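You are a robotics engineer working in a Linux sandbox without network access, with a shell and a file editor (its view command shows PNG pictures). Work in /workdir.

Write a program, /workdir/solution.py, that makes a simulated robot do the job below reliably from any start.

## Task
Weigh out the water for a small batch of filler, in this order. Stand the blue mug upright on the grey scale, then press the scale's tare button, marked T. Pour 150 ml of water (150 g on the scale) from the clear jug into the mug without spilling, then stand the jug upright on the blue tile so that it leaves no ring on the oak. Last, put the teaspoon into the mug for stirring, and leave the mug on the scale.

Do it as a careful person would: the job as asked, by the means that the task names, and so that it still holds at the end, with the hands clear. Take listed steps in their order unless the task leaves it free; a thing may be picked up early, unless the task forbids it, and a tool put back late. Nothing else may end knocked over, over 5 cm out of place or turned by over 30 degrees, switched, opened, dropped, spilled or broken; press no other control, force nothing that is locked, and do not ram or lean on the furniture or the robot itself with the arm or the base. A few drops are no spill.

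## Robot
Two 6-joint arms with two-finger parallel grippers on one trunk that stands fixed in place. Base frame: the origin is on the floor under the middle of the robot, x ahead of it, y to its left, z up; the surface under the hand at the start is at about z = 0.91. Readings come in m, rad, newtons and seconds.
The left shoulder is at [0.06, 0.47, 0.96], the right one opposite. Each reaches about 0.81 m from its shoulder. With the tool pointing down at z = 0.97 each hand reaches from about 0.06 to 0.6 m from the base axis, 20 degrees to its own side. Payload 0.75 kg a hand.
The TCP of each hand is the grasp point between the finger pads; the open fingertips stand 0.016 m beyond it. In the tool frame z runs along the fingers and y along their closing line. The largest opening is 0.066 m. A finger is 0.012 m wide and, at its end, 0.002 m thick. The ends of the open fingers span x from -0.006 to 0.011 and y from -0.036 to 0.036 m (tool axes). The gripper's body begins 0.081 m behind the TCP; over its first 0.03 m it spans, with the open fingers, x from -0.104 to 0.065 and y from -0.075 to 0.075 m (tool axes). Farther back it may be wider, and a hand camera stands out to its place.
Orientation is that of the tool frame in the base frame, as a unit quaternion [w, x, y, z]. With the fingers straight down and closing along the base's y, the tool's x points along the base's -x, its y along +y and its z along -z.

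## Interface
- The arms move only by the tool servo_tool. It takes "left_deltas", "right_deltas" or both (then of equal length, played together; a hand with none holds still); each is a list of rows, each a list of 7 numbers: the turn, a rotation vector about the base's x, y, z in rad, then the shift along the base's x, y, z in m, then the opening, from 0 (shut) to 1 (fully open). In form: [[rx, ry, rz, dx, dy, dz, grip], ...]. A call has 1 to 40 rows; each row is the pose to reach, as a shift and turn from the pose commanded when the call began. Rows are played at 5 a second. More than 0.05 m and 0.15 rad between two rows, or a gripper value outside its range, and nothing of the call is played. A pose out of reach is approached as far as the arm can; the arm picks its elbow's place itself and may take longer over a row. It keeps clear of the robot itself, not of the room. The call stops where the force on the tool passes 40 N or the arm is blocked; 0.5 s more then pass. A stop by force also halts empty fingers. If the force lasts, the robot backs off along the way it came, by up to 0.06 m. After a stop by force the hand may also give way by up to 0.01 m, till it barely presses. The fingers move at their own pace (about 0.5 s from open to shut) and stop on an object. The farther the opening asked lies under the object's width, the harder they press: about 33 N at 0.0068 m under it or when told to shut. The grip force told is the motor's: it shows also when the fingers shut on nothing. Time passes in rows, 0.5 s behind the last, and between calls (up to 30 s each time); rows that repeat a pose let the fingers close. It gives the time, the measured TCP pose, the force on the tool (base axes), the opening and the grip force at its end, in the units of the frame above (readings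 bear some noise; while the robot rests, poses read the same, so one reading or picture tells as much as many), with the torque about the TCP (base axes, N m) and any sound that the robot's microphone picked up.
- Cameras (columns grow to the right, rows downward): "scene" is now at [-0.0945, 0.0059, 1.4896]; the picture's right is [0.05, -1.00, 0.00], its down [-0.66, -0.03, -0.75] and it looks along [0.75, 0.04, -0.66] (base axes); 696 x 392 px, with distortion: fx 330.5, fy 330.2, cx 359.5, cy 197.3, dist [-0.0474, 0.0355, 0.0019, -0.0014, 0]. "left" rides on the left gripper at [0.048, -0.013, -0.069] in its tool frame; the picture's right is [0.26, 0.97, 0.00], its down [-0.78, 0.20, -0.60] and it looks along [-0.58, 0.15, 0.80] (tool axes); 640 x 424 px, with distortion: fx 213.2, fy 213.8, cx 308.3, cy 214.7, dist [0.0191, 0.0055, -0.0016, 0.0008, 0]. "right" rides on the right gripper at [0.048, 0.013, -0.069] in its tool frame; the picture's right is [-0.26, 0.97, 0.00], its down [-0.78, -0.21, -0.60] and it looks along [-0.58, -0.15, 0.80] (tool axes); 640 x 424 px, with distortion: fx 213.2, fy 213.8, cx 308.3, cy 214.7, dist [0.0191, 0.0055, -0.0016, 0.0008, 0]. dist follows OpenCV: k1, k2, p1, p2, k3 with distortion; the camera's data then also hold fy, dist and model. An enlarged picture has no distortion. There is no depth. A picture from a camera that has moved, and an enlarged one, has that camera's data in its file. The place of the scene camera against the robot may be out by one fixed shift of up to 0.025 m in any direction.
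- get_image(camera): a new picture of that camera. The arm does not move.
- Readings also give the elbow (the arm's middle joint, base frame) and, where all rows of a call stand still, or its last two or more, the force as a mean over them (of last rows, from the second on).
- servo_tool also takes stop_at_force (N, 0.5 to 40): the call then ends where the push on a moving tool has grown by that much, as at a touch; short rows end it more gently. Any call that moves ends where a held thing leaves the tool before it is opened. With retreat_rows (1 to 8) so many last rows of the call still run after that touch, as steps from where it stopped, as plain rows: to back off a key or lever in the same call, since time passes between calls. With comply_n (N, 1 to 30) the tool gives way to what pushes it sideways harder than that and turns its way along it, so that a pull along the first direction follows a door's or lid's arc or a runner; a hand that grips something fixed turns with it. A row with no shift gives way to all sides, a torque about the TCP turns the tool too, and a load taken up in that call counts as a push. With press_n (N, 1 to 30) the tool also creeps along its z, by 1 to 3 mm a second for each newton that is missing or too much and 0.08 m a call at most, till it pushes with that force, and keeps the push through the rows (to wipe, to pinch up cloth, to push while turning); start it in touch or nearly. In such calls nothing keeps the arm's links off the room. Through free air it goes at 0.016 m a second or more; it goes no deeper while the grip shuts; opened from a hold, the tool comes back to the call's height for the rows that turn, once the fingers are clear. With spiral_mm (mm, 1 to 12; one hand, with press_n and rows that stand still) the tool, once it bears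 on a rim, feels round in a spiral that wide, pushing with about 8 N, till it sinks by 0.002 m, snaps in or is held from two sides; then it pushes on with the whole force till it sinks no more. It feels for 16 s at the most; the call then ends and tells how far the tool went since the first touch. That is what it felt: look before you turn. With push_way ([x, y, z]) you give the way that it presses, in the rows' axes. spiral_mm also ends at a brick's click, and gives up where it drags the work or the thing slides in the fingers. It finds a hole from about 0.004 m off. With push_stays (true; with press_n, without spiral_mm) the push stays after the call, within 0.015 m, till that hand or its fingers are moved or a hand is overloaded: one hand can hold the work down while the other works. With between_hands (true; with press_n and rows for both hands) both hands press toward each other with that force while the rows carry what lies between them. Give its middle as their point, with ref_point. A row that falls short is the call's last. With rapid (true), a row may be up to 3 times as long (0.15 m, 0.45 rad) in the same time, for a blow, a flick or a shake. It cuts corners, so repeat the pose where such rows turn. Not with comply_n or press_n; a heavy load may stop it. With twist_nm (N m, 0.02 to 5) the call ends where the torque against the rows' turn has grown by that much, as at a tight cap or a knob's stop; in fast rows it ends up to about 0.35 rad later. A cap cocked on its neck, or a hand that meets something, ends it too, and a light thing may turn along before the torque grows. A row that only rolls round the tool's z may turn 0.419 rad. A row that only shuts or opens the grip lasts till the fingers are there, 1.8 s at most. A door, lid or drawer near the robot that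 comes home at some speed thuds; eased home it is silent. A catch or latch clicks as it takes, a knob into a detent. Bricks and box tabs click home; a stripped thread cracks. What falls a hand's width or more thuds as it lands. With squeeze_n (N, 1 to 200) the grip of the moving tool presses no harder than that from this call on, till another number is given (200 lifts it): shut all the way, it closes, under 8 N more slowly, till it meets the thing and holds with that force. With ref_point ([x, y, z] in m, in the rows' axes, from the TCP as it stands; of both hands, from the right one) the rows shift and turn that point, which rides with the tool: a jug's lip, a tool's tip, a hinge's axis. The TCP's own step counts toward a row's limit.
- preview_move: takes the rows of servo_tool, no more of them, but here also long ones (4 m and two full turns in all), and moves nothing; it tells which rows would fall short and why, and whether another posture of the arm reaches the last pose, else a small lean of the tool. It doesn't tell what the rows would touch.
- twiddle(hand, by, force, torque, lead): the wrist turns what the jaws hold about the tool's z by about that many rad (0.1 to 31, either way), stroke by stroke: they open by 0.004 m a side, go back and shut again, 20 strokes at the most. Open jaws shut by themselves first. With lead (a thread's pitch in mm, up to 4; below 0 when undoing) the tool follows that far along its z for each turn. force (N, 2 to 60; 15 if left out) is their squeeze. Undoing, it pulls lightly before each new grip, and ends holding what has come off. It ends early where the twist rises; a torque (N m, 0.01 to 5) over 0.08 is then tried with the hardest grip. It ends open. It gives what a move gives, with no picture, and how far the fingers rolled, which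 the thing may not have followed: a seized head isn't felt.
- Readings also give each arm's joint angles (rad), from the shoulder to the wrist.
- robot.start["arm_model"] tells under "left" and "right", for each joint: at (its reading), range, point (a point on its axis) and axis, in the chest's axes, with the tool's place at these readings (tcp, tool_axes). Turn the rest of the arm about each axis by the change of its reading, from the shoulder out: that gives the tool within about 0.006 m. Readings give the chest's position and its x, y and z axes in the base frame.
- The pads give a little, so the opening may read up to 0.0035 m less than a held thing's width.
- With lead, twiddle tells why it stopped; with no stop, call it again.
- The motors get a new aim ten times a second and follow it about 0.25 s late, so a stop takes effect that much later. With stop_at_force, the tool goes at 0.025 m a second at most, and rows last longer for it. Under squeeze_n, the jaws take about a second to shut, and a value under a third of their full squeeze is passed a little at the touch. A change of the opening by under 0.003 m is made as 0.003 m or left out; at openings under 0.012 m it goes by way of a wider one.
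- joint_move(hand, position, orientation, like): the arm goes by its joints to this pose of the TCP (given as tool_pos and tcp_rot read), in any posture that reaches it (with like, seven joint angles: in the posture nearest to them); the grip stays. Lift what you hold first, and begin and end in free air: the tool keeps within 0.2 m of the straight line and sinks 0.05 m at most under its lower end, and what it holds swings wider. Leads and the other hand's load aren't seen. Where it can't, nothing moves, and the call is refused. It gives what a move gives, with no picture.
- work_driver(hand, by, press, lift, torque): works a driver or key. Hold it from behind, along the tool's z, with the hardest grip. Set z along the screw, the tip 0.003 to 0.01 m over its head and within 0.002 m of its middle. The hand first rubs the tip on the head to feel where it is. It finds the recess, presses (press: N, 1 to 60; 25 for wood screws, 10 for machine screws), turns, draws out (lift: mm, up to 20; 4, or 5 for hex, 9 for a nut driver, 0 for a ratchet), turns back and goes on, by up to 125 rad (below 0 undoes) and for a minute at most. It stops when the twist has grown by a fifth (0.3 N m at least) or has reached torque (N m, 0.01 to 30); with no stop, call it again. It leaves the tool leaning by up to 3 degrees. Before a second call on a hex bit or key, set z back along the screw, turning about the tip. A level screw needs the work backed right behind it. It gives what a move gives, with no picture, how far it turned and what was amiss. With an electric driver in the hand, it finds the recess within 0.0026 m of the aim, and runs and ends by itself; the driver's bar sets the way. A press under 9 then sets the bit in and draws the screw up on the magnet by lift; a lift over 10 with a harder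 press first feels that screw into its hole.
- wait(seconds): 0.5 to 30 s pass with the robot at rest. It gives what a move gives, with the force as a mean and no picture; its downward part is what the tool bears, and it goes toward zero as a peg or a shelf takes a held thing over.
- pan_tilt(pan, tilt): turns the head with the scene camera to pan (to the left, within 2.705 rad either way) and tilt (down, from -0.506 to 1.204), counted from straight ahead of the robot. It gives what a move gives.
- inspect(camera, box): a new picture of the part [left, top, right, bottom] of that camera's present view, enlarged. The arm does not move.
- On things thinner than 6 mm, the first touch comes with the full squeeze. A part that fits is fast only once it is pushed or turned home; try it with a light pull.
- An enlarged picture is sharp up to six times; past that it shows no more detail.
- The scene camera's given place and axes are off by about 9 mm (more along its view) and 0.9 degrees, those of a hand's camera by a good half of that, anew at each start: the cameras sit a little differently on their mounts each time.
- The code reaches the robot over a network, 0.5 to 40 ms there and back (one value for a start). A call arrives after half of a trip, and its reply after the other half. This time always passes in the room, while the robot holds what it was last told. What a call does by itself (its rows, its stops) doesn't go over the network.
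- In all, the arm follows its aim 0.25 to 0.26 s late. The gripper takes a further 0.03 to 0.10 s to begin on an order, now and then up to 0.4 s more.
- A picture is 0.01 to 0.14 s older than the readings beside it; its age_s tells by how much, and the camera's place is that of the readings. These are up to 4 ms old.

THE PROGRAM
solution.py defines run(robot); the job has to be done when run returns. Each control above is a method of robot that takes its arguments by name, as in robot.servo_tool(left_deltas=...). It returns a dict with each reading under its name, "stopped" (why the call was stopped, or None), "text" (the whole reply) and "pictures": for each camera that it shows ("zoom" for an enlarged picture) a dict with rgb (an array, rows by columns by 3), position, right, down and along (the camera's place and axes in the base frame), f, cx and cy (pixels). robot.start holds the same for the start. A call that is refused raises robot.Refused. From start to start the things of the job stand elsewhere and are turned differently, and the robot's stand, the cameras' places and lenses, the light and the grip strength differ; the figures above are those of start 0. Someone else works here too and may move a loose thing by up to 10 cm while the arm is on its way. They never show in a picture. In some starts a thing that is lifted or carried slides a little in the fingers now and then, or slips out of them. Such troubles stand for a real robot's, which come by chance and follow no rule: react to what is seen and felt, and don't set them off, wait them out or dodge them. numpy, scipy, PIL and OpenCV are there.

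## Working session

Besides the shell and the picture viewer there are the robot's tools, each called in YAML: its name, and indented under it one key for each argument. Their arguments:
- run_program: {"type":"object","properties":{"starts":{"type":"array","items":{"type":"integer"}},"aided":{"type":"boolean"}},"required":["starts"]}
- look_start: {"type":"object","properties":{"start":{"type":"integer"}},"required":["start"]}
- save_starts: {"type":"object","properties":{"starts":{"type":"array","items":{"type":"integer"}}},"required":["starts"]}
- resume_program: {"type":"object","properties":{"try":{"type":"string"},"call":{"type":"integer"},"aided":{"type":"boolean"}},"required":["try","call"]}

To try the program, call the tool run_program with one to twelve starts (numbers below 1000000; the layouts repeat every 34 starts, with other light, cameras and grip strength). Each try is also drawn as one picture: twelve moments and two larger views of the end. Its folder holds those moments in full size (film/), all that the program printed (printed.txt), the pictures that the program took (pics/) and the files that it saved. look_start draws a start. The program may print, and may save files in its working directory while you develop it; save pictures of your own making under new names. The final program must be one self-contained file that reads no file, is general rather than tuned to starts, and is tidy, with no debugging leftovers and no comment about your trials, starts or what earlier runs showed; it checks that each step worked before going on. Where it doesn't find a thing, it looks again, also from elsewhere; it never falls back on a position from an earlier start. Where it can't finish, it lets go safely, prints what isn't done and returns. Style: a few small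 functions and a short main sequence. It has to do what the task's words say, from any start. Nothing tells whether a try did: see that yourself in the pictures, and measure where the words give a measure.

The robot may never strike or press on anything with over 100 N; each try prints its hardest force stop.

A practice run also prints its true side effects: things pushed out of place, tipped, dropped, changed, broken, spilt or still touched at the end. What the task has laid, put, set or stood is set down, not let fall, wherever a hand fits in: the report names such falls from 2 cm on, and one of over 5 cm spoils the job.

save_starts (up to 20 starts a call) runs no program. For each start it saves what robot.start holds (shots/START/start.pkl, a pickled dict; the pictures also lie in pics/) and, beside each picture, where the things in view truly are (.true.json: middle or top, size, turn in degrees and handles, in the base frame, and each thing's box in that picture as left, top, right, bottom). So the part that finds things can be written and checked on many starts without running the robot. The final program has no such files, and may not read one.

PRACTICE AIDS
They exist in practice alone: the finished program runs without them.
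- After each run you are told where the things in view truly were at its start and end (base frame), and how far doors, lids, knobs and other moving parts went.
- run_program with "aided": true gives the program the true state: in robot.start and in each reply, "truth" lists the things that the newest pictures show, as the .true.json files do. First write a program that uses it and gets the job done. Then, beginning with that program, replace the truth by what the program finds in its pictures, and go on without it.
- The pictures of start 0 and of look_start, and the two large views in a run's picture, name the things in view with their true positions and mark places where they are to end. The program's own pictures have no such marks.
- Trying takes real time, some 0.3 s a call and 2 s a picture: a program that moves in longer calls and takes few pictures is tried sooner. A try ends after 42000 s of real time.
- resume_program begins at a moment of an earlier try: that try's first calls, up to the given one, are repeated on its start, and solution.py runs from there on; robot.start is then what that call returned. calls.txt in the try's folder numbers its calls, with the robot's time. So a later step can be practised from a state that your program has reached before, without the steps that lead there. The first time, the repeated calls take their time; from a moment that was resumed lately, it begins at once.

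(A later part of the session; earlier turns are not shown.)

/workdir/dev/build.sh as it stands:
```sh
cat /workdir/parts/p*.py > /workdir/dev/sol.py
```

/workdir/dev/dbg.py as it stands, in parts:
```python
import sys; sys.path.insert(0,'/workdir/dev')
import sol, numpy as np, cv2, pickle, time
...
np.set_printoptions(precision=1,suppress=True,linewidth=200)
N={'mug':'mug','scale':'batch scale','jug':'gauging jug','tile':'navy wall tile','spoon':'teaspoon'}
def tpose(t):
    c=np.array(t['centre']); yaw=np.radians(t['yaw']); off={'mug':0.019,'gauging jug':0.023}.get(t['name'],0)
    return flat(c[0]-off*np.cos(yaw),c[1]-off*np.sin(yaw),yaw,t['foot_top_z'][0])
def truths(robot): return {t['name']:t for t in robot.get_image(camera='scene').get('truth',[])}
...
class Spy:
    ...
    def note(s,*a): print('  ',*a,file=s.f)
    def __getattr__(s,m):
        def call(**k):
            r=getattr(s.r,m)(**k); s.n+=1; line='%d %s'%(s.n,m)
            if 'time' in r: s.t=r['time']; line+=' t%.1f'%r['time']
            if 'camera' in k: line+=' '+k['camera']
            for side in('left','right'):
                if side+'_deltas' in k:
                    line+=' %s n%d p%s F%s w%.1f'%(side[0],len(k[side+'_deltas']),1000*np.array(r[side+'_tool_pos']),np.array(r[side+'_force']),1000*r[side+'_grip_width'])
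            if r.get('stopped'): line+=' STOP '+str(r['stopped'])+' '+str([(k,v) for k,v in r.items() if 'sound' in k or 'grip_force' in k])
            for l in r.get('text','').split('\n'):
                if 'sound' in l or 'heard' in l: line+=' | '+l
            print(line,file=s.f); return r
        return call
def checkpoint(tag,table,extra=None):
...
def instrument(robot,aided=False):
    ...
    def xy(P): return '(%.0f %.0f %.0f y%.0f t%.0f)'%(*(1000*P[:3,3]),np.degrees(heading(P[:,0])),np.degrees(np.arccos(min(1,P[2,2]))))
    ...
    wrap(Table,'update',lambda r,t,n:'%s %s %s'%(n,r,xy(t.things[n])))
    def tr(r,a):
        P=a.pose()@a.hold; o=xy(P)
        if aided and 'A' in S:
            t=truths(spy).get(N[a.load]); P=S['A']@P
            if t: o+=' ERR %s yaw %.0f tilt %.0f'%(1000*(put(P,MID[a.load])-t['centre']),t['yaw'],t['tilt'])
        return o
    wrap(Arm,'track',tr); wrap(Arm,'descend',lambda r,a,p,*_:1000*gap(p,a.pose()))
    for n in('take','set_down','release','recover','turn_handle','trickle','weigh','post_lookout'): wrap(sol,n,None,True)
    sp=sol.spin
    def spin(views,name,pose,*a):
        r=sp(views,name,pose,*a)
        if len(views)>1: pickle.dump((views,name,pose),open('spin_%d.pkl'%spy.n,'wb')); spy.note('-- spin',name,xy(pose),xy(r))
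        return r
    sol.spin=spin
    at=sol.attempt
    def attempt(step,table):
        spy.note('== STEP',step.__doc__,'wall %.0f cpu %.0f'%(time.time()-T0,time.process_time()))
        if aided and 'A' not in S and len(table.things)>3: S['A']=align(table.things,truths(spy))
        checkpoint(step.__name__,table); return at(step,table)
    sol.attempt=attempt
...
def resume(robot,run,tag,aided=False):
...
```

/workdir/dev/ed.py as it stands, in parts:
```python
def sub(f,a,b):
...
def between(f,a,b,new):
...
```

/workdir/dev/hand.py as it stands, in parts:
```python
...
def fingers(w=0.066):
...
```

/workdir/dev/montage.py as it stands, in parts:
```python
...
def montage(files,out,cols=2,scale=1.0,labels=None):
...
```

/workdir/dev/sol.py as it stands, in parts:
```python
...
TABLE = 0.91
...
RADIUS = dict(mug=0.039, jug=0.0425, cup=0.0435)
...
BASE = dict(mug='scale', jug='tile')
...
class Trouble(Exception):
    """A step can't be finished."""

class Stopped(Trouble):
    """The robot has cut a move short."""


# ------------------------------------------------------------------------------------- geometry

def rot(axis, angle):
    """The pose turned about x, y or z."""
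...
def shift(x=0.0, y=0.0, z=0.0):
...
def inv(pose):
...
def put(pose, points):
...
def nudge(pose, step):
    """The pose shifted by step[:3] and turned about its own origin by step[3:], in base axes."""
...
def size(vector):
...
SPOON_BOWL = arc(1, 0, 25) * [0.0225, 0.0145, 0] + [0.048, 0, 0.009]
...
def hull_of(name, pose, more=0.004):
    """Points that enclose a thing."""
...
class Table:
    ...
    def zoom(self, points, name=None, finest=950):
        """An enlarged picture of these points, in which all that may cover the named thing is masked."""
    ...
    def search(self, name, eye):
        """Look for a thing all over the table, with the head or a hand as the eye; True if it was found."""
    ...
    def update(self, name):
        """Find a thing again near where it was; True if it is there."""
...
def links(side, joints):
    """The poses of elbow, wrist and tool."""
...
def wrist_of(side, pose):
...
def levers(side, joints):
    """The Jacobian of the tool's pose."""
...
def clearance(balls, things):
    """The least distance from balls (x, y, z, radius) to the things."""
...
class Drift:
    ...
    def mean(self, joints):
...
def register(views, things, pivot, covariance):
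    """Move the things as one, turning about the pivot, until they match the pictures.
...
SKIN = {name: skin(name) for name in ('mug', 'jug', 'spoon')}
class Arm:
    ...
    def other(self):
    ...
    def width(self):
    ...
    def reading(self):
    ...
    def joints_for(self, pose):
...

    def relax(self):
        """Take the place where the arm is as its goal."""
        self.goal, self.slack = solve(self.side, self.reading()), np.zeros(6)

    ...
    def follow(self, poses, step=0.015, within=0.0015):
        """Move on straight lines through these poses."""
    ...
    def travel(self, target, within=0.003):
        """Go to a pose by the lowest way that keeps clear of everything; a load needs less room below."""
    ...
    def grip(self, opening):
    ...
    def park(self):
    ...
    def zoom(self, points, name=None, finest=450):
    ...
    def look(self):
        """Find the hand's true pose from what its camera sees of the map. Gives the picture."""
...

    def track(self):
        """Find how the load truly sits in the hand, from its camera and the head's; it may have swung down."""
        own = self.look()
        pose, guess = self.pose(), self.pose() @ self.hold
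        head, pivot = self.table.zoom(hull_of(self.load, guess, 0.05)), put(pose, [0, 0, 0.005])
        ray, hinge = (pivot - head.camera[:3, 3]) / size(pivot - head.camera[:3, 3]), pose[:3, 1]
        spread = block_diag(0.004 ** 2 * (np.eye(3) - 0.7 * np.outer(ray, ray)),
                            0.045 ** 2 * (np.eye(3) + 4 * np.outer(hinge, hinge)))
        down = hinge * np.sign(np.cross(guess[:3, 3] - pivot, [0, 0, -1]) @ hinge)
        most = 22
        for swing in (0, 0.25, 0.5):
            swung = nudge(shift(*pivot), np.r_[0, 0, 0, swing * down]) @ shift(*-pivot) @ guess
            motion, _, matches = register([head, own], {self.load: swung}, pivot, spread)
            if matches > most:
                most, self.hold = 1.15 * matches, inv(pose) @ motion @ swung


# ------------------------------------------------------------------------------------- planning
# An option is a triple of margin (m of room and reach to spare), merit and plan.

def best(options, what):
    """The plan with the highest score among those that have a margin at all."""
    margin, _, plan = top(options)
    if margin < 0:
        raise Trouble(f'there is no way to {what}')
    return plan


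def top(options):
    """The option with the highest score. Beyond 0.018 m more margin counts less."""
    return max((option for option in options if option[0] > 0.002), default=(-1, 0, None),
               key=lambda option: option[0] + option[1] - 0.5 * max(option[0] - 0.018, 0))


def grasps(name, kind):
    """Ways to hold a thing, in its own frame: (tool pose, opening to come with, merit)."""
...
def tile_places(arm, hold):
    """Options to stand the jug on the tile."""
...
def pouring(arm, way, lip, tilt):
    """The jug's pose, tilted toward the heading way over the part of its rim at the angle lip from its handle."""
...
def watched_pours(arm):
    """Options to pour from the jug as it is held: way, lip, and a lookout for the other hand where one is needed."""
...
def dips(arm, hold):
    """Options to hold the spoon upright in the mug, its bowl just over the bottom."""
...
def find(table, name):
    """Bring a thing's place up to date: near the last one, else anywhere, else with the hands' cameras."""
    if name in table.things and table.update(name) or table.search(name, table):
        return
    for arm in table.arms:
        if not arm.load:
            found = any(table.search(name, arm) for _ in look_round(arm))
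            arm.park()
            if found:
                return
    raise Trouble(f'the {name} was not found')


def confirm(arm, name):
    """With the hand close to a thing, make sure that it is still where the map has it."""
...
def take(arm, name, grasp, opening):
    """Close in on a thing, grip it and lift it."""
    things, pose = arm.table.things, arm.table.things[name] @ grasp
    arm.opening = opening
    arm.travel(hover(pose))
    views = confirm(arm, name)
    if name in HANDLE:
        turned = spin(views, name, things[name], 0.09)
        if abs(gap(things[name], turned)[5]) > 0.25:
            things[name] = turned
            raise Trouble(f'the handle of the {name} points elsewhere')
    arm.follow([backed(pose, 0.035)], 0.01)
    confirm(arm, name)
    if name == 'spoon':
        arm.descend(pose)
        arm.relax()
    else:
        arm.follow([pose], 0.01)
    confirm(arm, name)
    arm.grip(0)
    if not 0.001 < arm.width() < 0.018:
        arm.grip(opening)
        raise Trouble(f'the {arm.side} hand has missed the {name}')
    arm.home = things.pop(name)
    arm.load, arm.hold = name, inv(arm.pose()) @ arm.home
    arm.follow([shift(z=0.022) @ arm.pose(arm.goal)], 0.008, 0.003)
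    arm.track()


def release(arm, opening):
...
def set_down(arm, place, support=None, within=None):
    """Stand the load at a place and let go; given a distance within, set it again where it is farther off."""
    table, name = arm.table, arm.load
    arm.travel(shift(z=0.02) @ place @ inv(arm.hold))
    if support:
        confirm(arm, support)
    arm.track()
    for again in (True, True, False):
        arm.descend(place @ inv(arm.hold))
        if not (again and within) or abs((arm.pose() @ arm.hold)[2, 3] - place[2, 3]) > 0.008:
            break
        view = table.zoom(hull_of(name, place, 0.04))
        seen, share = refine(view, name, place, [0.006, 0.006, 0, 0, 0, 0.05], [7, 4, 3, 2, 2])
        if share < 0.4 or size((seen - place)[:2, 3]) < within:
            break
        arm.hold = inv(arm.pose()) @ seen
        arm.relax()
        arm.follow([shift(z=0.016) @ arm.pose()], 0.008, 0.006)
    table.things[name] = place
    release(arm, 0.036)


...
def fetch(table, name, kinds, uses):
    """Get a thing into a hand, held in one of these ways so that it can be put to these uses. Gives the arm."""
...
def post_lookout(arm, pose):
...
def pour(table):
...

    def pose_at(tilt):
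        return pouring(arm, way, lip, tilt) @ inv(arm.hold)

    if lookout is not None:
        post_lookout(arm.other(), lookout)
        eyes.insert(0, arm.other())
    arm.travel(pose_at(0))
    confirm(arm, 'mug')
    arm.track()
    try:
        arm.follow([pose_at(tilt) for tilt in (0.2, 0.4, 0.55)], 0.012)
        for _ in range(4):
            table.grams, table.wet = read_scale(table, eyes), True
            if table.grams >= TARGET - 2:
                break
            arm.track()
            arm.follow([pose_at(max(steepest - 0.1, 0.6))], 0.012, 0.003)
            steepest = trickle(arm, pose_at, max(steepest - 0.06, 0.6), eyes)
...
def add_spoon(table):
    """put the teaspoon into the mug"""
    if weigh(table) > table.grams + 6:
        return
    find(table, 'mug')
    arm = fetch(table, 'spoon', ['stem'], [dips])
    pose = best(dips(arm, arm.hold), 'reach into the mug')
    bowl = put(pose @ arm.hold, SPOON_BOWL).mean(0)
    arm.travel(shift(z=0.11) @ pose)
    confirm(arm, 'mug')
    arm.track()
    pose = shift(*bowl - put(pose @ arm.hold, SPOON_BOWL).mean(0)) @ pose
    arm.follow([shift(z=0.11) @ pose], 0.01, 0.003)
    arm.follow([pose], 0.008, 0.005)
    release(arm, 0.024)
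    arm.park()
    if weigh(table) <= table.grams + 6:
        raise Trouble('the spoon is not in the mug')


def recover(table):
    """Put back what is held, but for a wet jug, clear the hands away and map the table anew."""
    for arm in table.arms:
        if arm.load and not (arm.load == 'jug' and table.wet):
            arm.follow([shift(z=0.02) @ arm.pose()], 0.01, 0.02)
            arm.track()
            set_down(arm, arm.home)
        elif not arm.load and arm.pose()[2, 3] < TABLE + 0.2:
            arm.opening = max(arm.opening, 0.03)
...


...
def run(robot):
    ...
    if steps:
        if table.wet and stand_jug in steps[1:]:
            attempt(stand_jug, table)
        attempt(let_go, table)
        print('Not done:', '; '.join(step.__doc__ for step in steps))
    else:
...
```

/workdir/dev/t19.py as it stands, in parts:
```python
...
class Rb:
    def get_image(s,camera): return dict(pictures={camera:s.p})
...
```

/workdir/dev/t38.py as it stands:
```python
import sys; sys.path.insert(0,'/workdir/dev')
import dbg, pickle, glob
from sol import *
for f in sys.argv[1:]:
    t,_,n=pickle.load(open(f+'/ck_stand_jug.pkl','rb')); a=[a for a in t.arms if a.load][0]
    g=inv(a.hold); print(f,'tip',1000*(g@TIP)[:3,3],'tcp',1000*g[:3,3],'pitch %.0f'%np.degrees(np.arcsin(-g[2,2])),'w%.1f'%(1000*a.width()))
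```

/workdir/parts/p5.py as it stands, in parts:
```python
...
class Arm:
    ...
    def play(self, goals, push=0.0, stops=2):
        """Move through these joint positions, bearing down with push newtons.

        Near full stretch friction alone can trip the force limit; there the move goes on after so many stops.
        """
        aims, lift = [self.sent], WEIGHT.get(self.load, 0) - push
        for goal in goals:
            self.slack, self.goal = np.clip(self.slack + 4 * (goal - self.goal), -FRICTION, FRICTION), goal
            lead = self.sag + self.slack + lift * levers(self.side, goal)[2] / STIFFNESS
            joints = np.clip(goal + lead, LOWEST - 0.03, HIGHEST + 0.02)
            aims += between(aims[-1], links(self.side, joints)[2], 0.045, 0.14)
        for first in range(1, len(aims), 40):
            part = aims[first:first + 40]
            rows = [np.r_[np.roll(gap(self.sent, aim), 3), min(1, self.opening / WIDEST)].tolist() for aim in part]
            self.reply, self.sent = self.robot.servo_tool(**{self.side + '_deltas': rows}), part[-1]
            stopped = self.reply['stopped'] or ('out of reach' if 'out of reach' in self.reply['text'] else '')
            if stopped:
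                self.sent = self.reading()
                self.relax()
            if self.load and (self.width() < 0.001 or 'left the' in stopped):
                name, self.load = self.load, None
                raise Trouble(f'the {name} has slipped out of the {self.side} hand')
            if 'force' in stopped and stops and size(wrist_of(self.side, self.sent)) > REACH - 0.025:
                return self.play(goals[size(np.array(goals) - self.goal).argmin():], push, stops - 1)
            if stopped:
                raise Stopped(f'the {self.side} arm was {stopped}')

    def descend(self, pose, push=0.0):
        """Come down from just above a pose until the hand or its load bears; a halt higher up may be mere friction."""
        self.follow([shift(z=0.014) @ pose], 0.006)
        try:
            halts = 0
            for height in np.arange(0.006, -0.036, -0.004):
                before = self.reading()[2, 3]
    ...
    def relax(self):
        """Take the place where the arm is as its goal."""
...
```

```bash
cd /workdir; for r in runs/027* runs/028*; do python dev/t38.py $r 2>/dev/null; done; cat dev/montage.py; python - <<'E'
import sys; sys.path.insert(0,'dev')
from montage import montage
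p='runs/028_start34/pics/'
montage([p+f for f in ['140_left.png','146_left.png','147_zoom.png','151_right.png','159_zoom.png','160_left.png']],'pics/m.png',2,1.0)
E
```

```text
runs/027_start1 tip [39.7  1.2 87.3] tcp [55.6  1.4 90.3] pitch 2 w7.0
runs/027_start10 tip [46.9  0.7 78.2] tcp [59.8  0.2 87.9] pitch 28 w5.9
runs/027_start11 tip [44.2 -0.  71.1] tcp [53.6  0.2 84.3] pitch 46 w5.6
runs/027_start12 tip [39.4 -0.5 79.6] tcp [52.9 -0.3 88.6] pitch 25 w6.4
runs/027_start13 tip [42.1  1.4 73.9] tcp [53.9  1.6 85. ] pitch 35 w5.0
runs/027_start4 tip [39.   1.8 95.7] tcp [55.1  1.8 97.1] pitch -4 w9.6
runs/027_start8 tip [41.5  1.  92.9] tcp [57.5  2.  95.4] pitch 0 w5.5
runs/027_start9 tip [47.8  2.2 81.7] tcp [60.3  2.1 92.1] pitch 31 w6.0
runs/028_start1 tip [45.3  2.3 80.1] tcp [58.9  2.5 88.9] pitch 24 w6.5
runs/028_start14 tip [43.9  1.3 68.4] tcp [54.6  1.7 80.7] pitch 40 w4.4
runs/028_start15 tip [42.   1.3 68.1] tcp [54.4  1.7 78.5] pitch 31 w4.6
runs/028_start16 tip [47.   1.6 68. ] tcp [59.5  1.8 78.3] pitch 31 w4.4
runs/028_start17 tip [45.2  2.2 72. ] tcp [57.3  2.8 82.7] pitch 33 w4.8
runs/028_start18 tip [41.3  1.7 60.2] tcp [52.2  2.  72.2] pitch 39 w4.3
runs/028_start19 tip [43.7  2.4 75.6] tcp [55.4  1.4 86.7] pitch 34 w5.4
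import sys, cv2, numpy as np
def montage(files,out,cols=2,scale=1.0,labels=None):
    ims=[]
    for i,f in enumerate(files):
        im=cv2.imread(f) if isinstance(f,str) else f.copy()
        if scale!=1: im=cv2.resize(im,None,fx=scale,fy=scale,interpolation=cv2.INTER_AREA if scale<1 else cv2.INTER_CUBIC)
        lab=labels[i] if labels else (f[-34:] if isinstance(f,str) else str(i))
        cv2.putText(im,lab,(4,14),cv2.FONT_HERSHEY_SIMPLEX,0.45,(0,255,255),1)
        ims.append(im)
    h=max(i.shape[0] for i in ims); w=max(i.shape[1] for i in ims)
    rows=(len(ims)+cols-1)//cols
    M=np.zeros((rows*h,cols*w,3),np.uint8)
    for i,im in enumerate(ims):
        M[i//cols*h:i//cols*h+im.shape[0],i%cols*w:i%cols*w+im.shape[1]]=im
    cv2.imwrite(out,M)
if __name__=='__main__':
    montage(sys.argv[4:],sys.argv[1],int(sys.argv[2]),float(sys.argv[3]))
```

View /workdir/pics/m.png

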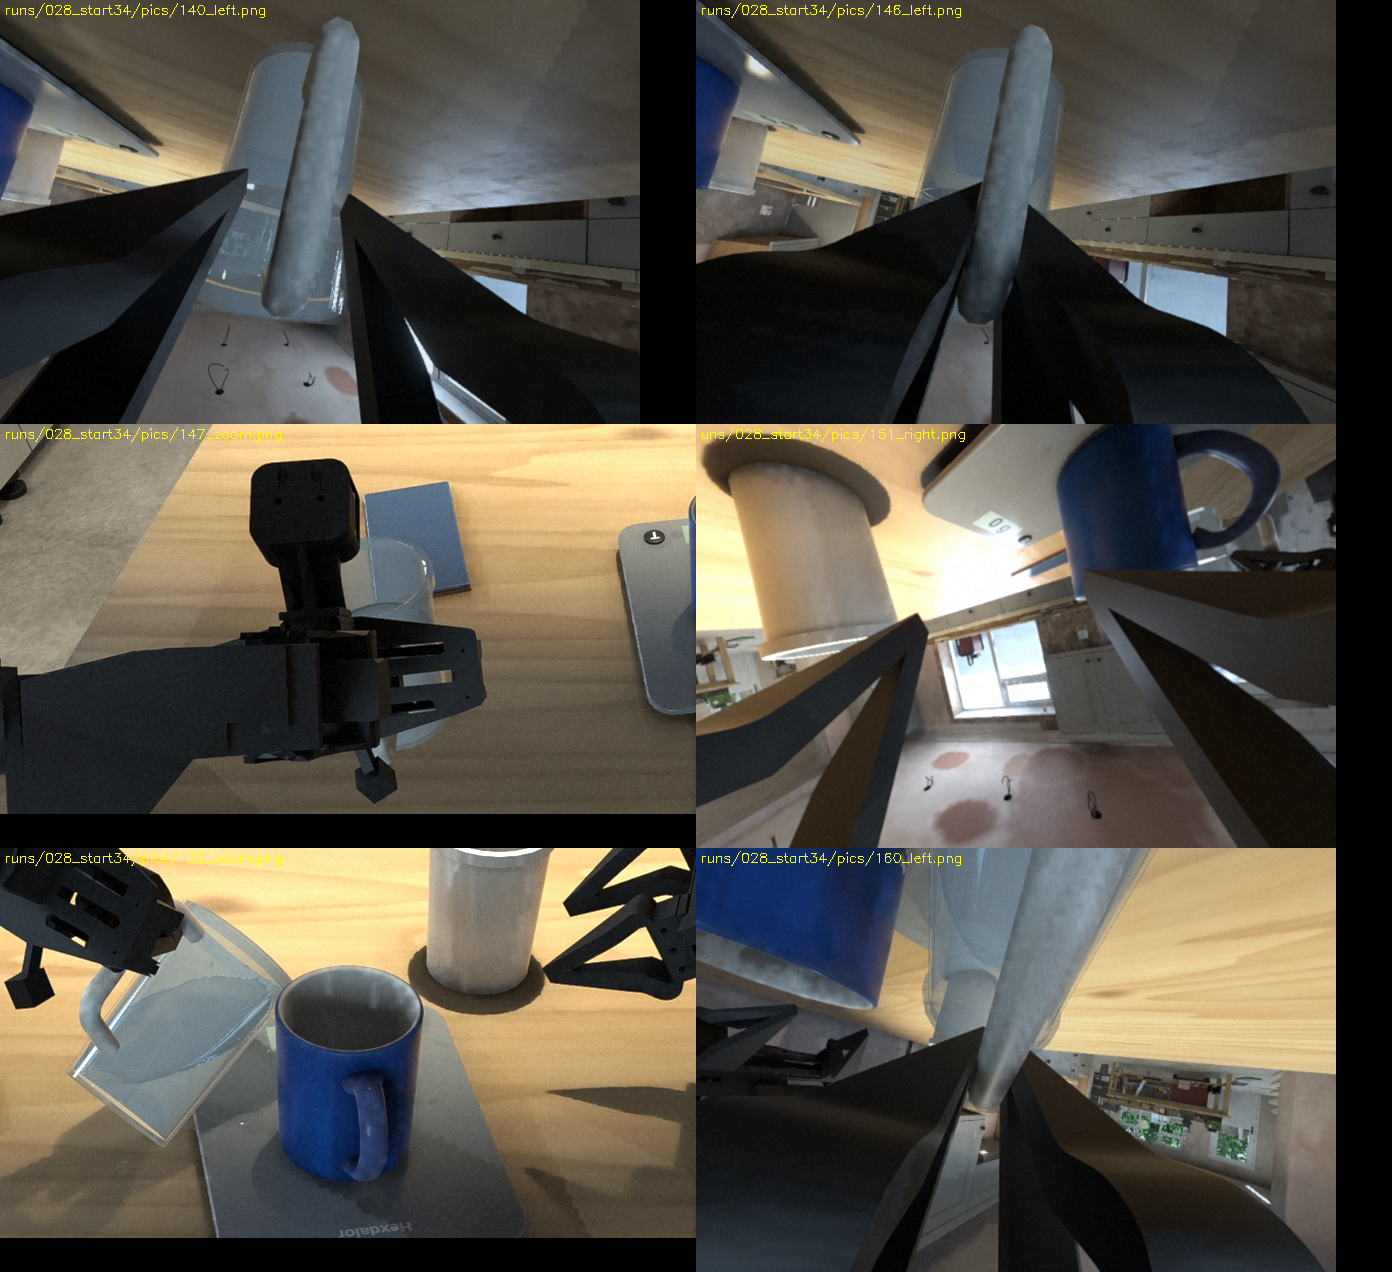

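```bash
cd /workdir; for r in runs/022* runs/024* runs/027* runs/028*; do echo "== $r"; awk '/STEP pour/{p=1} /STEP put the tea/{p=0} p' $r/log.txt | awk '/servo_tool/{for(i=1;i<=NF;i++) if($i ~ /^w[0-9]/){w=$i}; if(w!=lw && substr(w,2)+0<15){printf "%s@%s ", w,$1}; lw=w} /-- track/{printf "[T%s] ", $NF}'; echo; done | cut -c1-260
```

```text
== runs/022_start0
w5.0@120 [T1] w5.0@129 [T3] [T31] w4.8@196 [T60] w4.8@243 [T2] 
== runs/022_start10
w5.3@114 [T1] [T8] [T31] w4.9@189 w5.3@191 w4.9@203 [T4] 
== runs/022_start3
w4.2@119 [T2] [T2] w5.3@159 [T1] [T3] [T31] w4.9@256 [T60] [T2] 
== runs/024_start1
w5.5@158 [T2] [T2] w4.9@194 [T3] [T2] [T0] w0.0@241 w4.7@270 [T1] [T1] w4.9@307 w5.2@308 [T7] [T2] [T1] w0.0@343 
== runs/024_start2
w4.9@171 [T0] [T1] [T29] w4.8@244 [T1] 
== runs/024_start3
w4.2@113 [T0] [T2] w5.3@150 [T1] [T1] [T32] w4.9@229 [T60] [T5] 
== runs/024_start4
w4.6@166 [T2] [T1] w0.0@190 w4.4@212 w4.3@213 [T3] [T2] w0.0@231 w4.4@253 w4.3@255 [T2] [T2] w0.0@272 w4.4@300 w4.3@301 [T3] [T3] w0.0@321 w4.6@347 w4.4@348 [T3] [T2] w0.0@368 
== runs/024_start5
w5.4@117 w5.3@118 [T4] [T3] w5.2@132 w4.7@149 [T1] [T2] [T32] w4.6@224 w4.5@238 [T1] 
== runs/024_start6
w4.0@190 [T1] [T1] w4.2@207 w5.0@224 [T1] [T2] [T31] w4.8@298 [T1] 
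== runs/024_start7
w5.0@110 [T4] [T4] [T32] w4.7@195 [T58] [T2] 
== runs/024_start8

== runs/027_start1
w5.2@149 [T1] [T3] w6.5@184 [T1] [T1] [T1] [T2] w6.2@218 [T5] [T1] w0.0@241 w3.4@265 [T2] [T1] w3.6@286 w0.0@303 w3.6@325 [T1] [T2] w3.4@340 w3.6@347 w7.3@369 [T14] [T1] [T30] w7.0@441 [T61] [T1] w0.0@525 w0.0@536 w0.0@547 w0.0@558 w0.0@569 w0.0@580 w0.0@591 w
== runs/027_start10
w5.9@123 [T4] [T3] [T33] [T60] [T2] 
== runs/027_start11
w4.0@130 w5.9@131 [T4] w5.9@139 [T4] [T31] w5.6@203 [T60] w5.6@299 [T2] w5.3@325 w5.0@326 
== runs/027_start12
w6.8@109 [T1] [T1] [T32] w6.4@179 [T60] w5.6@268 [T3] 
== runs/027_start13
w2.9@110 [T1] w2.8@118 w2.9@119 [T1] w2.8@129 w5.3@151 [T1] [T6] [T31] w5.2@221 [T60] w5.0@298 [T1] 
== runs/027_start4
w4.6@158 [T3] [T2] w9.8@198 w9.7@199 [T18] [T4] [T30] w9.6@268 [T61] [T61] [T0] 
== runs/027_start8
w4.3@159 [T4] [T1] w7.8@202 [T16] w7.4@209 [T13] [T29] w7.0@227 w6.6@275 w5.5@298 [T3] 
== runs/027_start9
w6.2@225 [T0] [T2] [T31] w6.0@288 [T61] [T4] 
== runs/028_start1
w6.8@155 [T1] [T1] [T32] w6.5@236 [T60] [T1] 
== runs/028_start14
w4.4@106 [T1] [T1] [T31] [T60] [T3] 
== runs/028_start15
w4.2@112 [T1] w3.8@118 [T2] w3.4@127 w3.8@128 w4.6@146 [T4] [T5] [T32] [T60] [T5] w4.2@299 w4.6@300 w4.2@304 w4.6@305 
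== runs/028_start16
w4.4@124 w4.1@126 [T1] w4.4@131 [T5] [T33] [T60] [T5] 
== runs/028_start17
w5.1@148 [T0] w5.1@158 [T3] [T31] w4.8@239 [T60] w4.8@286 [T2] 
== runs/028_start18
w4.5@113 [T1] [T2] [T32] w4.3@206 [T60] [T4] 
== runs/028_start19
w0.0@104 w3.1@129 [T1] [T1] w5.4@165 [T1] [T2] [T31] [T61] w5.1@294 [T2] 
== runs/028_start34
w4.8@122 [T0] w8.4@133 [T58] w7.3@144 [T58] [T57] [T57] [T55] [T56] [T55] [T55] w6.4@179 w6.2@180 [T4] [T4] [T6] [T6] [T7] [T7] [T7] [T7] 
```

```bash
cd /workdir; cat > solution.py <<'E'
import sys; sys.path.insert(0,'/workdir/dev')
import dbg, sol, numpy as np
from sol import *
def run(robot):
    table,steps=dbg.resume(robot,'028_start34','pour',True); spy=table.robot
    find(table,'mug'); arm=fetch(table,'jug',['handle'],[pours,tile_places]); find(table,'mug')
    way,lip,lookout=best(watched_pours(arm),'pour')
    if lookout is not None: post_lookout(arm.other(),lookout)
    play=arm.play
    def show():
        r=spy.get_image(camera='left'); t={t['name']:t for t in r['truth']}.get('gauging jug')
        if t: print('t%.1f w%.1f gf%.1f'%(arm.reply['time'],1000*arm.width(),arm.reply['left_grip_force']),'hand',1000*arm.reading()[:3,3],'jug in hand',1000*put(inv(arm.reading()),t['centre']),'tilt',t['tilt'],'foot',t['foot_top_z'])
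    def pieces(goals,*a,**k):
        for i in range(0,len(goals),2): play(goals[i:i+2],*a,**k); show()
    arm.play=pieces; show()
    arm.travel(pouring(arm,way,lip,0)@inv(arm.hold))
    for _ in range(3): spy.wait(seconds=2); show()
E
```

```text
(no output)
```

resume_program:
  try: "028_start34"
  call: 105
  aided: true

```text
start 34: the program ran to its end; ended at 198 s after 66 calls; force stops 0; side effects: gauging jug tipped; spilled 4 ml or g; gauging jug is still touched; something was spilt; picture: runs/029_start34/film.png
truly, at the start (base frame, m): mug middle [0.447, -0.3, 0.957], turned 163.0 degrees; batch scale middle [0.541, -0.045, 0.919], turned 100.0 degrees; gauging jug middle [0.391, 0.188, 0.97], turned -172.0 degrees; navy wall tile middle [0.629, 0.229, 0.914], turned 17.0 degrees; teaspoon middle [0.321, -0.019, 0.917], turned 156.0 degrees
truly, at the end (base frame, m): mug middle [0.508, -0.049, 0.975], turned -170.0 degrees; batch scale middle [0.541, -0.045, 0.919], turned 100.0 degrees; batch scale tare button middle [0.616, 0.024, 0.929], slid to -0.0 (shut 0.0, open 0.002); gauging jug middle [0.571, 0.062, 0.993], turned 141.0 degrees; navy wall tile middle [0.629, 0.229, 0.914], turned 17.0 degrees; teaspoon middle [0.321, -0.019, 0.917], turned 156.0 degrees; filler powder pot middle [0.73, -0.142, 0.965], turned 90.0 degrees
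truly, parts that move: batch scale tare button slides from 0 (shut) to 2 (open) mm: -0 at the start, -0 to -0 on the way, -0 at the end
t167.0 w4.8 gf24.7 hand [ 359.9  179.9 1019.8] jug in hand [-1.7  6.8 42.6] tilt 1 foot [0.931, 1.052]
t178.6 w4.8 gf25.5 hand [ 383.3  164.3 1026.3] jug in hand [-4.   5.2 40.6] tilt 2 foot [0.94, 1.063]
t179.6 w7.0 gf24.9 hand [ 408.   148.1 1034.6] jug in hand [21.6  8.5 44.3] tilt 24 foot [0.908, 1.069]
t180.5 w6.7 gf25.4 hand [ 432.3  132.  1034.5] jug in hand [22.4  9.4 43.4] tilt 24 foot [0.908, 1.069]
t181.5 w8.4 gf24.7 hand [ 457.6  116.7 1042.9] jug in hand [31.5 11.3 41.3] tilt 32 foot [0.906, 1.077]
t182.4 w7.8 gf25.0 hand [ 484.2  100.8 1043.8] jug in hand [33.5 10.8 40.6] tilt 31 foot [0.907, 1.078]
t183.6 w9.8 gf25.0 hand [ 511.1   85.3 1051.2] jug in hand [42.8  7.4 39.6] tilt 41 foot [0.907, 1.08]
t184.7 w9.8 gf25.3 hand [ 536.5   70.9 1054. ] jug in hand [43.1  6.4 39.1] tilt 41 foot [0.91, 1.083]
t185.7 w9.8 gf25.6 hand [ 563.3   57.8 1058.8] jug in hand [43.3  6.8 37.1] tilt 42 foot [0.914, 1.09]
t186.4 w9.8 gf24.8 hand [ 563.8   57.6 1058.8] jug in hand [43.1  6.  37.3] tilt 42 foot [0.914, 1.09]
t187.2 w9.8 gf25.5 hand [ 564.8   54.5 1050.5] jug in hand [43.4  9.5 34.9] tilt 46 foot [0.905, 1.085]
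t187.9 w9.8 gf24.9 hand [ 563.3   54.  1048.5] jug in hand [43.5 10.7 34.8] tilt 47 foot [0.903, 1.083]
t188.6 w9.8 gf25.1 hand [ 562.    52.9 1048.1] jug in hand [43.1 11.3 34.6] tilt 48 foot [0.902, 1.083]
t189.4 w9.8 gf24.6 hand [ 561.6   52.4 1047.9] jug in hand [43.3 11.3 34.1] tilt 48 foot [0.902, 1.084]
t190.1 w9.5 gf25.0 hand [ 562.3   52.7 1047.9] jug in hand [43.  11.5 34.4] tilt 48 foot [0.902, 1.083]
t190.1 w9.5 gf25.0 hand [ 562.3   52.7 1047.9] jug in hand [43.  11.5 34.4] tilt 48 foot [0.902, 1.083]
t190.1 w9.5 gf25.0 hand [ 562.3   52.7 1047.9] jug in hand [43.  11.5 34.4] tilt 48 foot [0.902, 1.083]
t190.1 w9.5 gf25.0 hand [ 562.3   52.7 1047.9] jug in hand [42.5 12.1 34.9] tilt 48 foot [0.902, 1.083]
```

```bash
cd /workdir; cat dev/ed.py; python - <<'E'
import sys; sys.path.insert(0,'dev'); from ed import *
sub('p1','''class Stopped(Trouble):
    """The robot has cut a move short."""
''','''class Stopped(Trouble):
    """The robot has cut a move short."""


class Slid(Trouble):
    """A vessel has moved in the fingers."""
''')
between('p5','''        """Move through these joint positions''','''    def descend(''','''        """Move through these joint positions, bearing down with push newtons.

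        A vessel is carried in short stretches, since a change of the opening tells that it has slid.
        Near full stretch friction alone can trip the force limit; there the move goes on after so many stops.
        """
        aims, lift, stride = [self.sent], WEIGHT.get(self.load, 0) - push, 2 if self.load in RADIUS else 40
        for goal in goals:
            self.slack, self.goal = np.clip(self.slack + 4 * (goal - self.goal), -FRICTION, FRICTION), goal
            lead = self.sag + self.slack + lift * levers(self.side, goal)[2] / STIFFNESS
            joints = np.clip(goal + lead, LOWEST - 0.03, HIGHEST + 0.02)
            aims += between(aims[-1], links(self.side, joints)[2], 0.045, 0.14)
        for first in range(1, len(aims), stride):
            part, width = aims[first:first + stride], self.width()
            rows = [np.r_[np.roll(gap(self.sent, aim), 3), min(1, self.opening / WIDEST)].tolist() for aim in part]
            self.reply, self.sent = self.robot.servo_tool(**{self.side + '_deltas': rows}), part[-1]
            stopped = self.reply['stopped'] or ('out of reach' if 'out of reach' in self.reply['text'] else '')
            if stopped:
                self.sent = self.reading()
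                self.relax()
            if self.load and (self.width() < 0.001 or 'left the' in stopped):
                name, self.load = self.load, None
                self.relax()
                raise Trouble(f'the {name} has slipped out of the {self.side} hand')
            if self.watchful and self.load in RADIUS and abs(self.width() - width) > 0.0012:
                self.relax()
                raise Slid(f'the {self.load} has slid in the {self.side} hand')
            if 'force' in stopped and stops and size(wrist_of(self.side, self.sent)) > REACH - 0.025:
                return self.play(goals[size(np.array(goals) - self.goal).argmin():], push, stops - 1)
            if stopped:
                raise Stopped(f'the {self.side} arm was {stopped}')

''')
E
grep -n "def descend" -B3 parts/p5.py | head
```

```text
def sub(f,a,b):
    f='/workdir/parts/'+f+'.py'; s=open(f).read(); assert s.count(a)==1,(f,s.count(a),a); open(f,'w').write(s.replace(a,b))
def between(f,a,b,new):
    f='/workdir/parts/'+f+'.py'; s=open(f).read(); i=s.index(a); j=s.index(b,i+1) if b else len(s); open(f,'w').write(s[:i]+new+s[j:])
109-            if stopped:
110-                raise Stopped(f'the {self.side} arm was {stopped}')
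111-
112:    def descend(self, pose, push=0.0):
```

```bash
cd /workdir; python - <<'E'
import sys; sys.path.insert(0,'dev'); from ed import *
sub('p5',"if self.watchful and self.load in RADIUS and","if self.load in RADIUS and")
between('p5','''    def descend(''','''    def relax(''','''    def descend(self, pose, push=0.0):
        """Come down from just above a pose until the hand or its load bears; a halt higher up may be mere friction."""
        self.follow([shift(z=0.014) @ pose], 0.006)
        try:
            halts = 0
            for height in np.arange(0.006, -0.036, -0.004):
                before = self.reading()[2, 3]
                self.play([self.joints_for(shift(z=height) @ pose)], stops=int(height > 0))
                firm = self.reply[self.side + '_force'][2] > 15
                halts = halts + 1 if before - self.reading()[2, 3] < (0.0028 if firm else 0.0012) else 0
                if height < 0 and halts > max(self.pose()[2, 3] - pose[2, 3], 0) / 0.003:
                    break
            if push:
                self.play([self.goal], push, 0)
        except (Stopped, Slid):
            if self.pose()[2, 3] > pose[2, 3] + 0.01:
                raise

''')
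between('p5','''    def track(self):''','''

# ------------------------------------------------------------------------------------- planning''','''    def track(self):
        """Find how the load truly sits in the hand, from its camera and the head's. Gives how far it has moved."""
        own, before = self.look(), put(self.hold, SKIN[self.load])
        pose, guess = self.pose(), self.pose() @ self.hold
        head, pivot = self.table.zoom(hull_of(self.load, guess, 0.05)), put(pose, [0, 0, 0.005])
        ray, hinge = (pivot - head.camera[:3, 3]) / size(pivot - head.camera[:3, 3]), pose[:3, 1]
        spread = block_diag(0.004 ** 2 * (np.eye(3) - 0.7 * np.outer(ray, ray)),
                            0.045 ** 2 * (np.eye(3) + 4 * np.outer(hinge, hinge)))
        down = hinge * np.sign(np.cross(guess[:3, 3] - pivot, [0, 0, -1]) @ hinge)
        most = 22
        for swing in (0, 0.25, 0.5, 0.8):
            swung = nudge(shift(*pivot), np.r_[0, 0, 0, swing * down]) @ shift(*-pivot) @ guess
            motion, _, matches = register([head, own], {self.load: swung}, pivot, spread)
            if matches > most:
                most, self.hold = 1.15 * matches, inv(pose) @ motion @ swung
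        return size(put(self.hold, SKIN[self.load]) - before).max()

    def check_hold(self):
        if self.track() > 0.028:
            raise Slid(f'the {self.load} has slid in the {self.side} hand')

    def headroom(self):
        """How far the load hangs over the table, the scale and the tile."""
        points = put(self.pose() @ self.hold, SKIN[self.load])
        bases = {name: self.table.things[name] for name in BASE.values()}
        return min(points[:, 2].min() - TABLE, clearance(np.c_[points, np.zeros(len(points))], bases))

    def hoist(self):
        """Lift the load clear of what is under it, also if it gives in the fingers meanwhile."""
        for _ in range(3):
            if self.headroom() < 0.01:
                with suppress(Slid):
                    self.follow([shift(z=0.022 - max(self.headroom(), 0)) @ self.pose(self.goal)], 0.008, 0.003)
                self.track()
''')
sub('p7','''        arm.descend(pose)
        arm.relax()
    else:''','''        arm.descend(pose)
        arm.relax()
        arm.grip(opening)
    else:''')
sub('p7','''    arm.follow([shift(z=0.022) @ arm.pose(arm.goal)], 0.008, 0.003)
    arm.track()
''','''    arm.hoist()
    if name in RADIUS and (arm.pose() @ arm.hold)[2, 2] < np.cos(0.4):
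        raise Slid(f'the {name} hangs askew in the {arm.side} hand')
''')
sub('p7','''        confirm(arm, support)
    arm.track()
''','''        confirm(arm, support)
    if arm.track() > 0.012:
        arm.travel(shift(z=0.02) @ place @ inv(arm.hold))
''')
sub('p7','''    confirm(arm, 'mug')
    arm.track()
    try:''','''    confirm(arm, 'mug')
    arm.check_hold()
    try:''')
sub('p7','''                break
            arm.track()
            arm.follow([pose_at(max''','''                break
            arm.check_hold()
            arm.follow([pose_at(max''')
sub('p7','''    pose = best(dips(arm, arm.hold), 'reach into the mug')
    bowl = put(pose @ arm.hold, SPOON_BOWL).mean(0)
    arm.travel(shift(z=0.11) @ pose)
    confirm(arm, 'mug')
    arm.track()
''','''    for _ in range(3):
        pose = best(dips(arm, arm.hold), 'reach into the mug')
        bowl = put(pose @ arm.hold, SPOON_BOWL).mean(0)
        arm.travel(shift(z=0.11) @ pose)
        confirm(arm, 'mug')
        if arm.track() < 0.025:
            break
''')
between('p7','''def recover(table):''','''def run(robot):''','''def put_back(arm):
    """Stand the load where it came from; a wet jug goes on the tile."""
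    arm.track()
    arm.hoist()
    if arm.load == 'jug' and arm.table.wet:
        set_down(arm, best(tile_places(arm, arm.hold), 'reach the tile'), 'tile', 0.0025)
    else:
        set_down(arm, arm.home)


def recover(table, trouble):
    """Put back what is held, but for a wet jug that sits firmly, clear the hands away and map the table anew."""
    for arm in table.arms:
        if arm.load and (isinstance(trouble, Slid) or not (arm.load == 'jug' and table.wet)):
            put_back(arm)
        elif not arm.load and arm.pose()[2, 3] < TABLE + 0.2:
            release(arm, max(arm.opening, 0.03))
        if not arm.load:
            arm.park()
    for name in list(table.things):
        if not table.update(name):
            table.search(name, table)


def let_go(arm):
    """Put down what is still held, in its place if there is a way and else right below, and clear the hand away."""
    for _ in range(3):
        with suppress(Exception):
            if arm.load:
                put_back(arm)
    with suppress(Exception):
        if arm.load:
            arm.descend(shift(z=-arm.headroom()) @ arm.pose())
    with suppress(Exception):
        if arm.pose()[2, 3] < TABLE + 0.2 and not (arm.load and arm.headroom() > 0.02):
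            release(arm, 0.036)
        arm.park()


def attempt(step, table):
    """Try a step a few times; True once it is done."""
    last = None
    for _ in range(8):
        try:
            if last:
                recover(table, last)
            step(table)
            return True
        except Exception as trouble:
            print(f'Trying to {step.__doc__}: {trouble}.')
            last = trouble
    return False


''')
sub('p7','''        if table.wet and stand_jug in steps[1:]:
            attempt(stand_jug, table)
        attempt(let_go, table)
''','''        for arm in table.arms:
            let_go(arm)
''')
E
sh dev/build.sh
python - <<'E'
s=open('/workdir/dev/dbg.py').read()
s=s.replace("""            if r.get('stopped')""","""            if m=='servo_tool' and 'truth' in r and getattr(s,'table',None):
                for a in s.table.arms:
                    t={t['name']:t for t in r['truth']}.get(N.get(a.load))
                    if t and a.side+'_deltas' in k:
                        P=shift(*r[a.side+'_tool_pos']); P[:3,:3]=Rotation.from_quat(np.roll(r[a.side+'_tcp_rot'],-1)).as_matrix()
                        line+=' H%s t%d f%d'%(np.round(1000*put(inv(P),t['centre'])).astype(int),t['tilt'],1000*t['foot_top_z'][0])
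            if r.get('stopped')""")
s=s.replace("""    def __getattr__(s,m):
""","""    table=None
    def __getattr__(s,m):
""")
s=s.replace("""        checkpoint(step.__name__,table); return at(step,table)""","""        spy.table=table; checkpoint(step.__name__,table); return at(step,table)""")
s=s.replace("""'take','set_down','release','recover',""","""'take','set_down','release','put_back','recover',""")
s=s.replace("""        P=a.pose()@a.hold; o=xy(P)""","""        P=a.pose()@a.hold; o='%.0f '%(1000*r)+xy(P)""")
open('/workdir/dev/dbg.py','w').write(s)
E
cat > solution.py <<'E'
import sys; sys.path.insert(0,'/workdir/dev')
import dbg, sol
def run(robot):
    table,steps=dbg.resume(robot,'028_start34','pour',True)
    while steps and sol.attempt(steps[0],table): del steps[0]
    print('left',steps,table.grams)
E
```

```text
Traceback (most recent call last):
  File "<stdin>", line 22, in <module>
  File "/workdir/dev/ed.py", line 4, in between
    f='/workdir/parts/'+f+'.py'; s=open(f).read(); i=s.index(a); j=s.index(b,i+1) if b else len(s); open(f,'w').write(s[:i]+new+s[j:])
                                                                   ~~~~~~~^^^^^^^
ValueError: substring not found
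```

resume_program:
  try: "028_start34"
  call: 105
  aided: true

```text
start 34: the program crashed; ended at 142 s after 0 calls; force stops 0; side effects: none; picture: runs/030_start34/film.png
truly, at the start (base frame, m): mug middle [0.447, -0.3, 0.957], turned 163.0 degrees; batch scale middle [0.541, -0.045, 0.919], turned 100.0 degrees; gauging jug middle [0.391, 0.188, 0.97], turned -172.0 degrees; navy wall tile middle [0.629, 0.229, 0.914], turned 17.0 degrees; teaspoon middle [0.321, -0.019, 0.917], turned 156.0 degrees
truly, at the end (base frame, m): mug middle [0.508, -0.049, 0.975], turned -170.0 degrees; batch scale middle [0.541, -0.045, 0.919], turned 100.0 degrees; batch scale tare button middle [0.616, 0.024, 0.929], slid to -0.0 (shut 0.0, open 0.002); gauging jug middle [0.391, 0.188, 0.97], turned -172.0 degrees; navy wall tile middle [0.629, 0.229, 0.914], turned 17.0 degrees; teaspoon middle [0.321, -0.019, 0.917], turned 156.0 degrees
truly, parts that move: batch scale tare button slides from 0 (shut) to 2 (open) mm: -0 at the start, -0 to -0 on the way, -0 at the end
Traceback (most recent call last):
  File "solution.py", line 4, in run
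    table,steps=dbg.resume(robot,'028_start34','pour',True)
                ~~~~~~~~~~^^^^^^^^^^^^^^^^^^^^^^^^^^^^^^^^^
  File "/workdir/dev/dbg.py", line 104, in resume
    spy,table,_=restore('/workdir/runs/%s/ck_%s.pkl'%(run,tag),robot); instrument(spy,aided)
                                                                       ~~~~~~~~~~^^^^^^^^^^^
  File "/workdir/dev/dbg.py", line 89, in instrument
    for n in('take','set_down','release','put_back','recover','turn_handle','trickle','weigh','post_lookout'): wrap(sol,n,None,True)
                                                                                                               ~~~~^^^^^^^^^^^^^^^^^
  File "/workdir/dev/dbg.py", line 69, in wrap
    f=getattr(obj,name)
AttributeError: module 'sol' has no attribute 'put_back'
```

```bash
cd /workdir; tail -22 parts/p5.py | cat -A | cut -c1-80 | tail -6; head -5 parts/p6.py; python - <<'E'
import sys; sys.path.insert(0,'dev'); from ed import *
between('p5','''    def track(self):''',None,'''    def track(self):
        """Find how the load truly sits in the hand, from its camera and the head's. Gives how far it has moved."""
        own, before = self.look(), put(self.hold, SKIN[self.load])
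        pose, guess = self.pose(), self.pose() @ self.hold
        head, pivot = self.table.zoom(hull_of(self.load, guess, 0.05)), put(pose, [0, 0, 0.005])
        ray, hinge = (pivot - head.camera[:3, 3]) / size(pivot - head.camera[:3, 3]), pose[:3, 1]
        spread = block_diag(0.004 ** 2 * (np.eye(3) - 0.7 * np.outer(ray, ray)),
                            0.045 ** 2 * (np.eye(3) + 4 * np.outer(hinge, hinge)))
        down = hinge * np.sign(np.cross(guess[:3, 3] - pivot, [0, 0, -1]) @ hinge)
        most = 22
        for swing in (0, 0.25, 0.5, 0.8):
            swung = nudge(shift(*pivot), np.r_[0, 0, 0, swing * down]) @ shift(*-pivot) @ guess
            motion, _, matches = register([head, own], {self.load: swung}, pivot, spread)
            if matches > most:
                most, self.hold = 1.15 * matches, inv(pose) @ motion @ swung
        return size(put(self.hold, SKIN[self.load]) - before).max()

    def check_hold(self):
        if self.track() > 0.028:
            raise Slid(f'the {self.load} has slid in the {self.side} hand')

    def headroom(self):
        """How far the load hangs over the table, the scale and the tile."""
        points = put(self.pose() @ self.hold, SKIN[self.load])
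        bases = {name: self.table.things[name] for name in BASE.values()}
        return min(points[:, 2].min() - TABLE, clearance(np.c_[points, np.zeros(len(points))], bases))

    def hoist(self):
        """Lift the load clear of what is under it, also if it gives in the fingers meanwhile."""
        for _ in range(3):
            if self.headroom() < 0.01:
                with suppress(Slid):
                    self.follow([shift(z=0.022 - max(self.headroom(), 0)) @ self.pose(self.goal)], 0.008, 0.003)
                self.track()
''')
sub('p7','''        arm.descend(pose)
        arm.relax()
    else:''','''        arm.descend(pose)
        arm.relax()
        arm.grip(opening)
    else:''')
sub('p7','''    arm.follow([shift(z=0.022) @ arm.pose(arm.goal)], 0.008, 0.003)
    arm.track()
''','''    arm.hoist()
    if name in RADIUS and (arm.pose() @ arm.hold)[2, 2] < np.cos(0.4):
        raise Slid(f'the {name} hangs askew in the {arm.side} hand')
''')
sub('p7','''        confirm(arm, support)
    arm.track()
''','''        confirm(arm, support)
    if arm.track() > 0.012:
        arm.travel(shift(z=0.02) @ place @ inv(arm.hold))
''')
sub('p7','''    confirm(arm, 'mug')
    arm.track()
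    try:''','''    confirm(arm, 'mug')
    arm.check_hold()
    try:''')
sub('p7','''                break
            arm.track()
            arm.follow([pose_at(max''','''                break
            arm.check_hold()
            arm.follow([pose_at(max''')
sub('p7','''    pose = best(dips(arm, arm.hold), 'reach into the mug')
    bowl = put(pose @ arm.hold, SPOON_BOWL).mean(0)
    arm.travel(shift(z=0.11) @ pose)
    confirm(arm, 'mug')
    arm.track()
''','''    for _ in range(3):
        pose = best(dips(arm, arm.hold), 'reach into the mug')
        bowl = put(pose @ arm.hold, SPOON_BOWL).mean(0)
        arm.travel(shift(z=0.11) @ pose)
        confirm(arm, 'mug')
        if arm.track() < 0.025:
            break
''')
between('p7','''def recover(table):''','''def run(robot):''','''def put_back(arm):
    """Stand the load where it came from; a wet jug goes on the tile."""
    arm.track()
    arm.hoist()
    if arm.load == 'jug' and arm.table.wet:
        set_down(arm, best(tile_places(arm, arm.hold), 'reach the tile'), 'tile', 0.0025)
    else:
        set_down(arm, arm.home)


def recover(table, trouble):
    """Put back what is held, but for a wet jug that sits firmly, clear the hands away and map the table anew."""
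    for arm in table.arms:
        if arm.load and (isinstance(trouble, Slid) or not (arm.load == 'jug' and table.wet)):
            put_back(arm)
        elif not arm.load and arm.pose()[2, 3] < TABLE + 0.2:
            release(arm, max(arm.opening, 0.03))
        if not arm.load:
            arm.park()
    for name in list(table.things):
        if not table.update(name):
            table.search(name, table)


def let_go(arm):
    """Put down what is still held, in its place if there is a way and else right below, and clear the hand away."""
    for _ in range(3):
        with suppress(Exception):
            if arm.load:
                put_back(arm)
    with suppress(Exception):
        if arm.load:
            arm.descend(shift(z=-arm.headroom()) @ arm.pose())
    with suppress(Exception):
        if arm.pose()[2, 3] < TABLE + 0.2 and not (arm.load and arm.headroom() > 0.02):
            release(arm, 0.036)
        arm.park()


def attempt(step, table):
    """Try a step a few times; True once it is done."""
    last = None
    for _ in range(8):
        try:
            if last:
                recover(table, last)
            step(table)
            return True
        except Exception as trouble:
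            print(f'Trying to {step.__doc__}: {trouble}.')
            last = trouble
    return False


''')
sub('p7','''        if table.wet and stand_jug in steps[1:]:
            attempt(stand_jug, table)
        attempt(let_go, table)
''','''        for arm in table.arms:
            let_go(arm)
''')
E
sh dev/build.sh; python -c "import sys; sys.path.insert(0,'dev'); import sol; print(sol.put_back)"; grep -n "def descend" -A20 parts/p5.py | head -24
```

```text
        most = 22$
        for swing in (0, 0.25, 0.5):$
            swung = nudge(shift(*pivot), np.r_[0, 0, 0, swing * down]) @ shift(*
            motion, _, matches = register([head, own], {self.load: swung}, pivot
            if matches > most:$
                most, self.hold = 1.15 * matches, inv(pose) @ motion @ swung$


# ------------------------------------------------------------------------------------- planning
# An option is a triple of margin (m of room and reach to spare), merit and plan.

<function put_back at 0x7f01ec3f09a0>
112:    def descend(self, pose, push=0.0):
113-        """Come down from just above a pose until the hand or its load bears; a halt higher up may be mere friction."""
114-        self.follow([shift(z=0.014) @ pose], 0.006)
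115-        try:
116-            halts = 0
117-            for height in np.arange(0.006, -0.036, -0.004):
118-                before = self.reading()[2, 3]
119-                self.play([self.joints_for(shift(z=height) @ pose)], stops=int(height > 0))
120-                firm = self.reply[self.side + '_force'][2] > 15
121-                halts = halts + 1 if before - self.reading()[2, 3] < (0.0028 if firm else 0.0012) else 0
122-                if height < 0 and halts > max(self.pose()[2, 3] - pose[2, 3], 0) / 0.003:
123-                    break
124-            if push:
125-                self.play([self.goal], push, 0)
126-        except (Stopped, Slid):
127-            if self.pose()[2, 3] > pose[2, 3] + 0.01:
128-                raise
129-
130-    def relax(self):
131-        """Take the place where the arm is as its goal."""
132-        self.goal, self.slack = solve(self.side, self.reading()), np.zeros(6)
```

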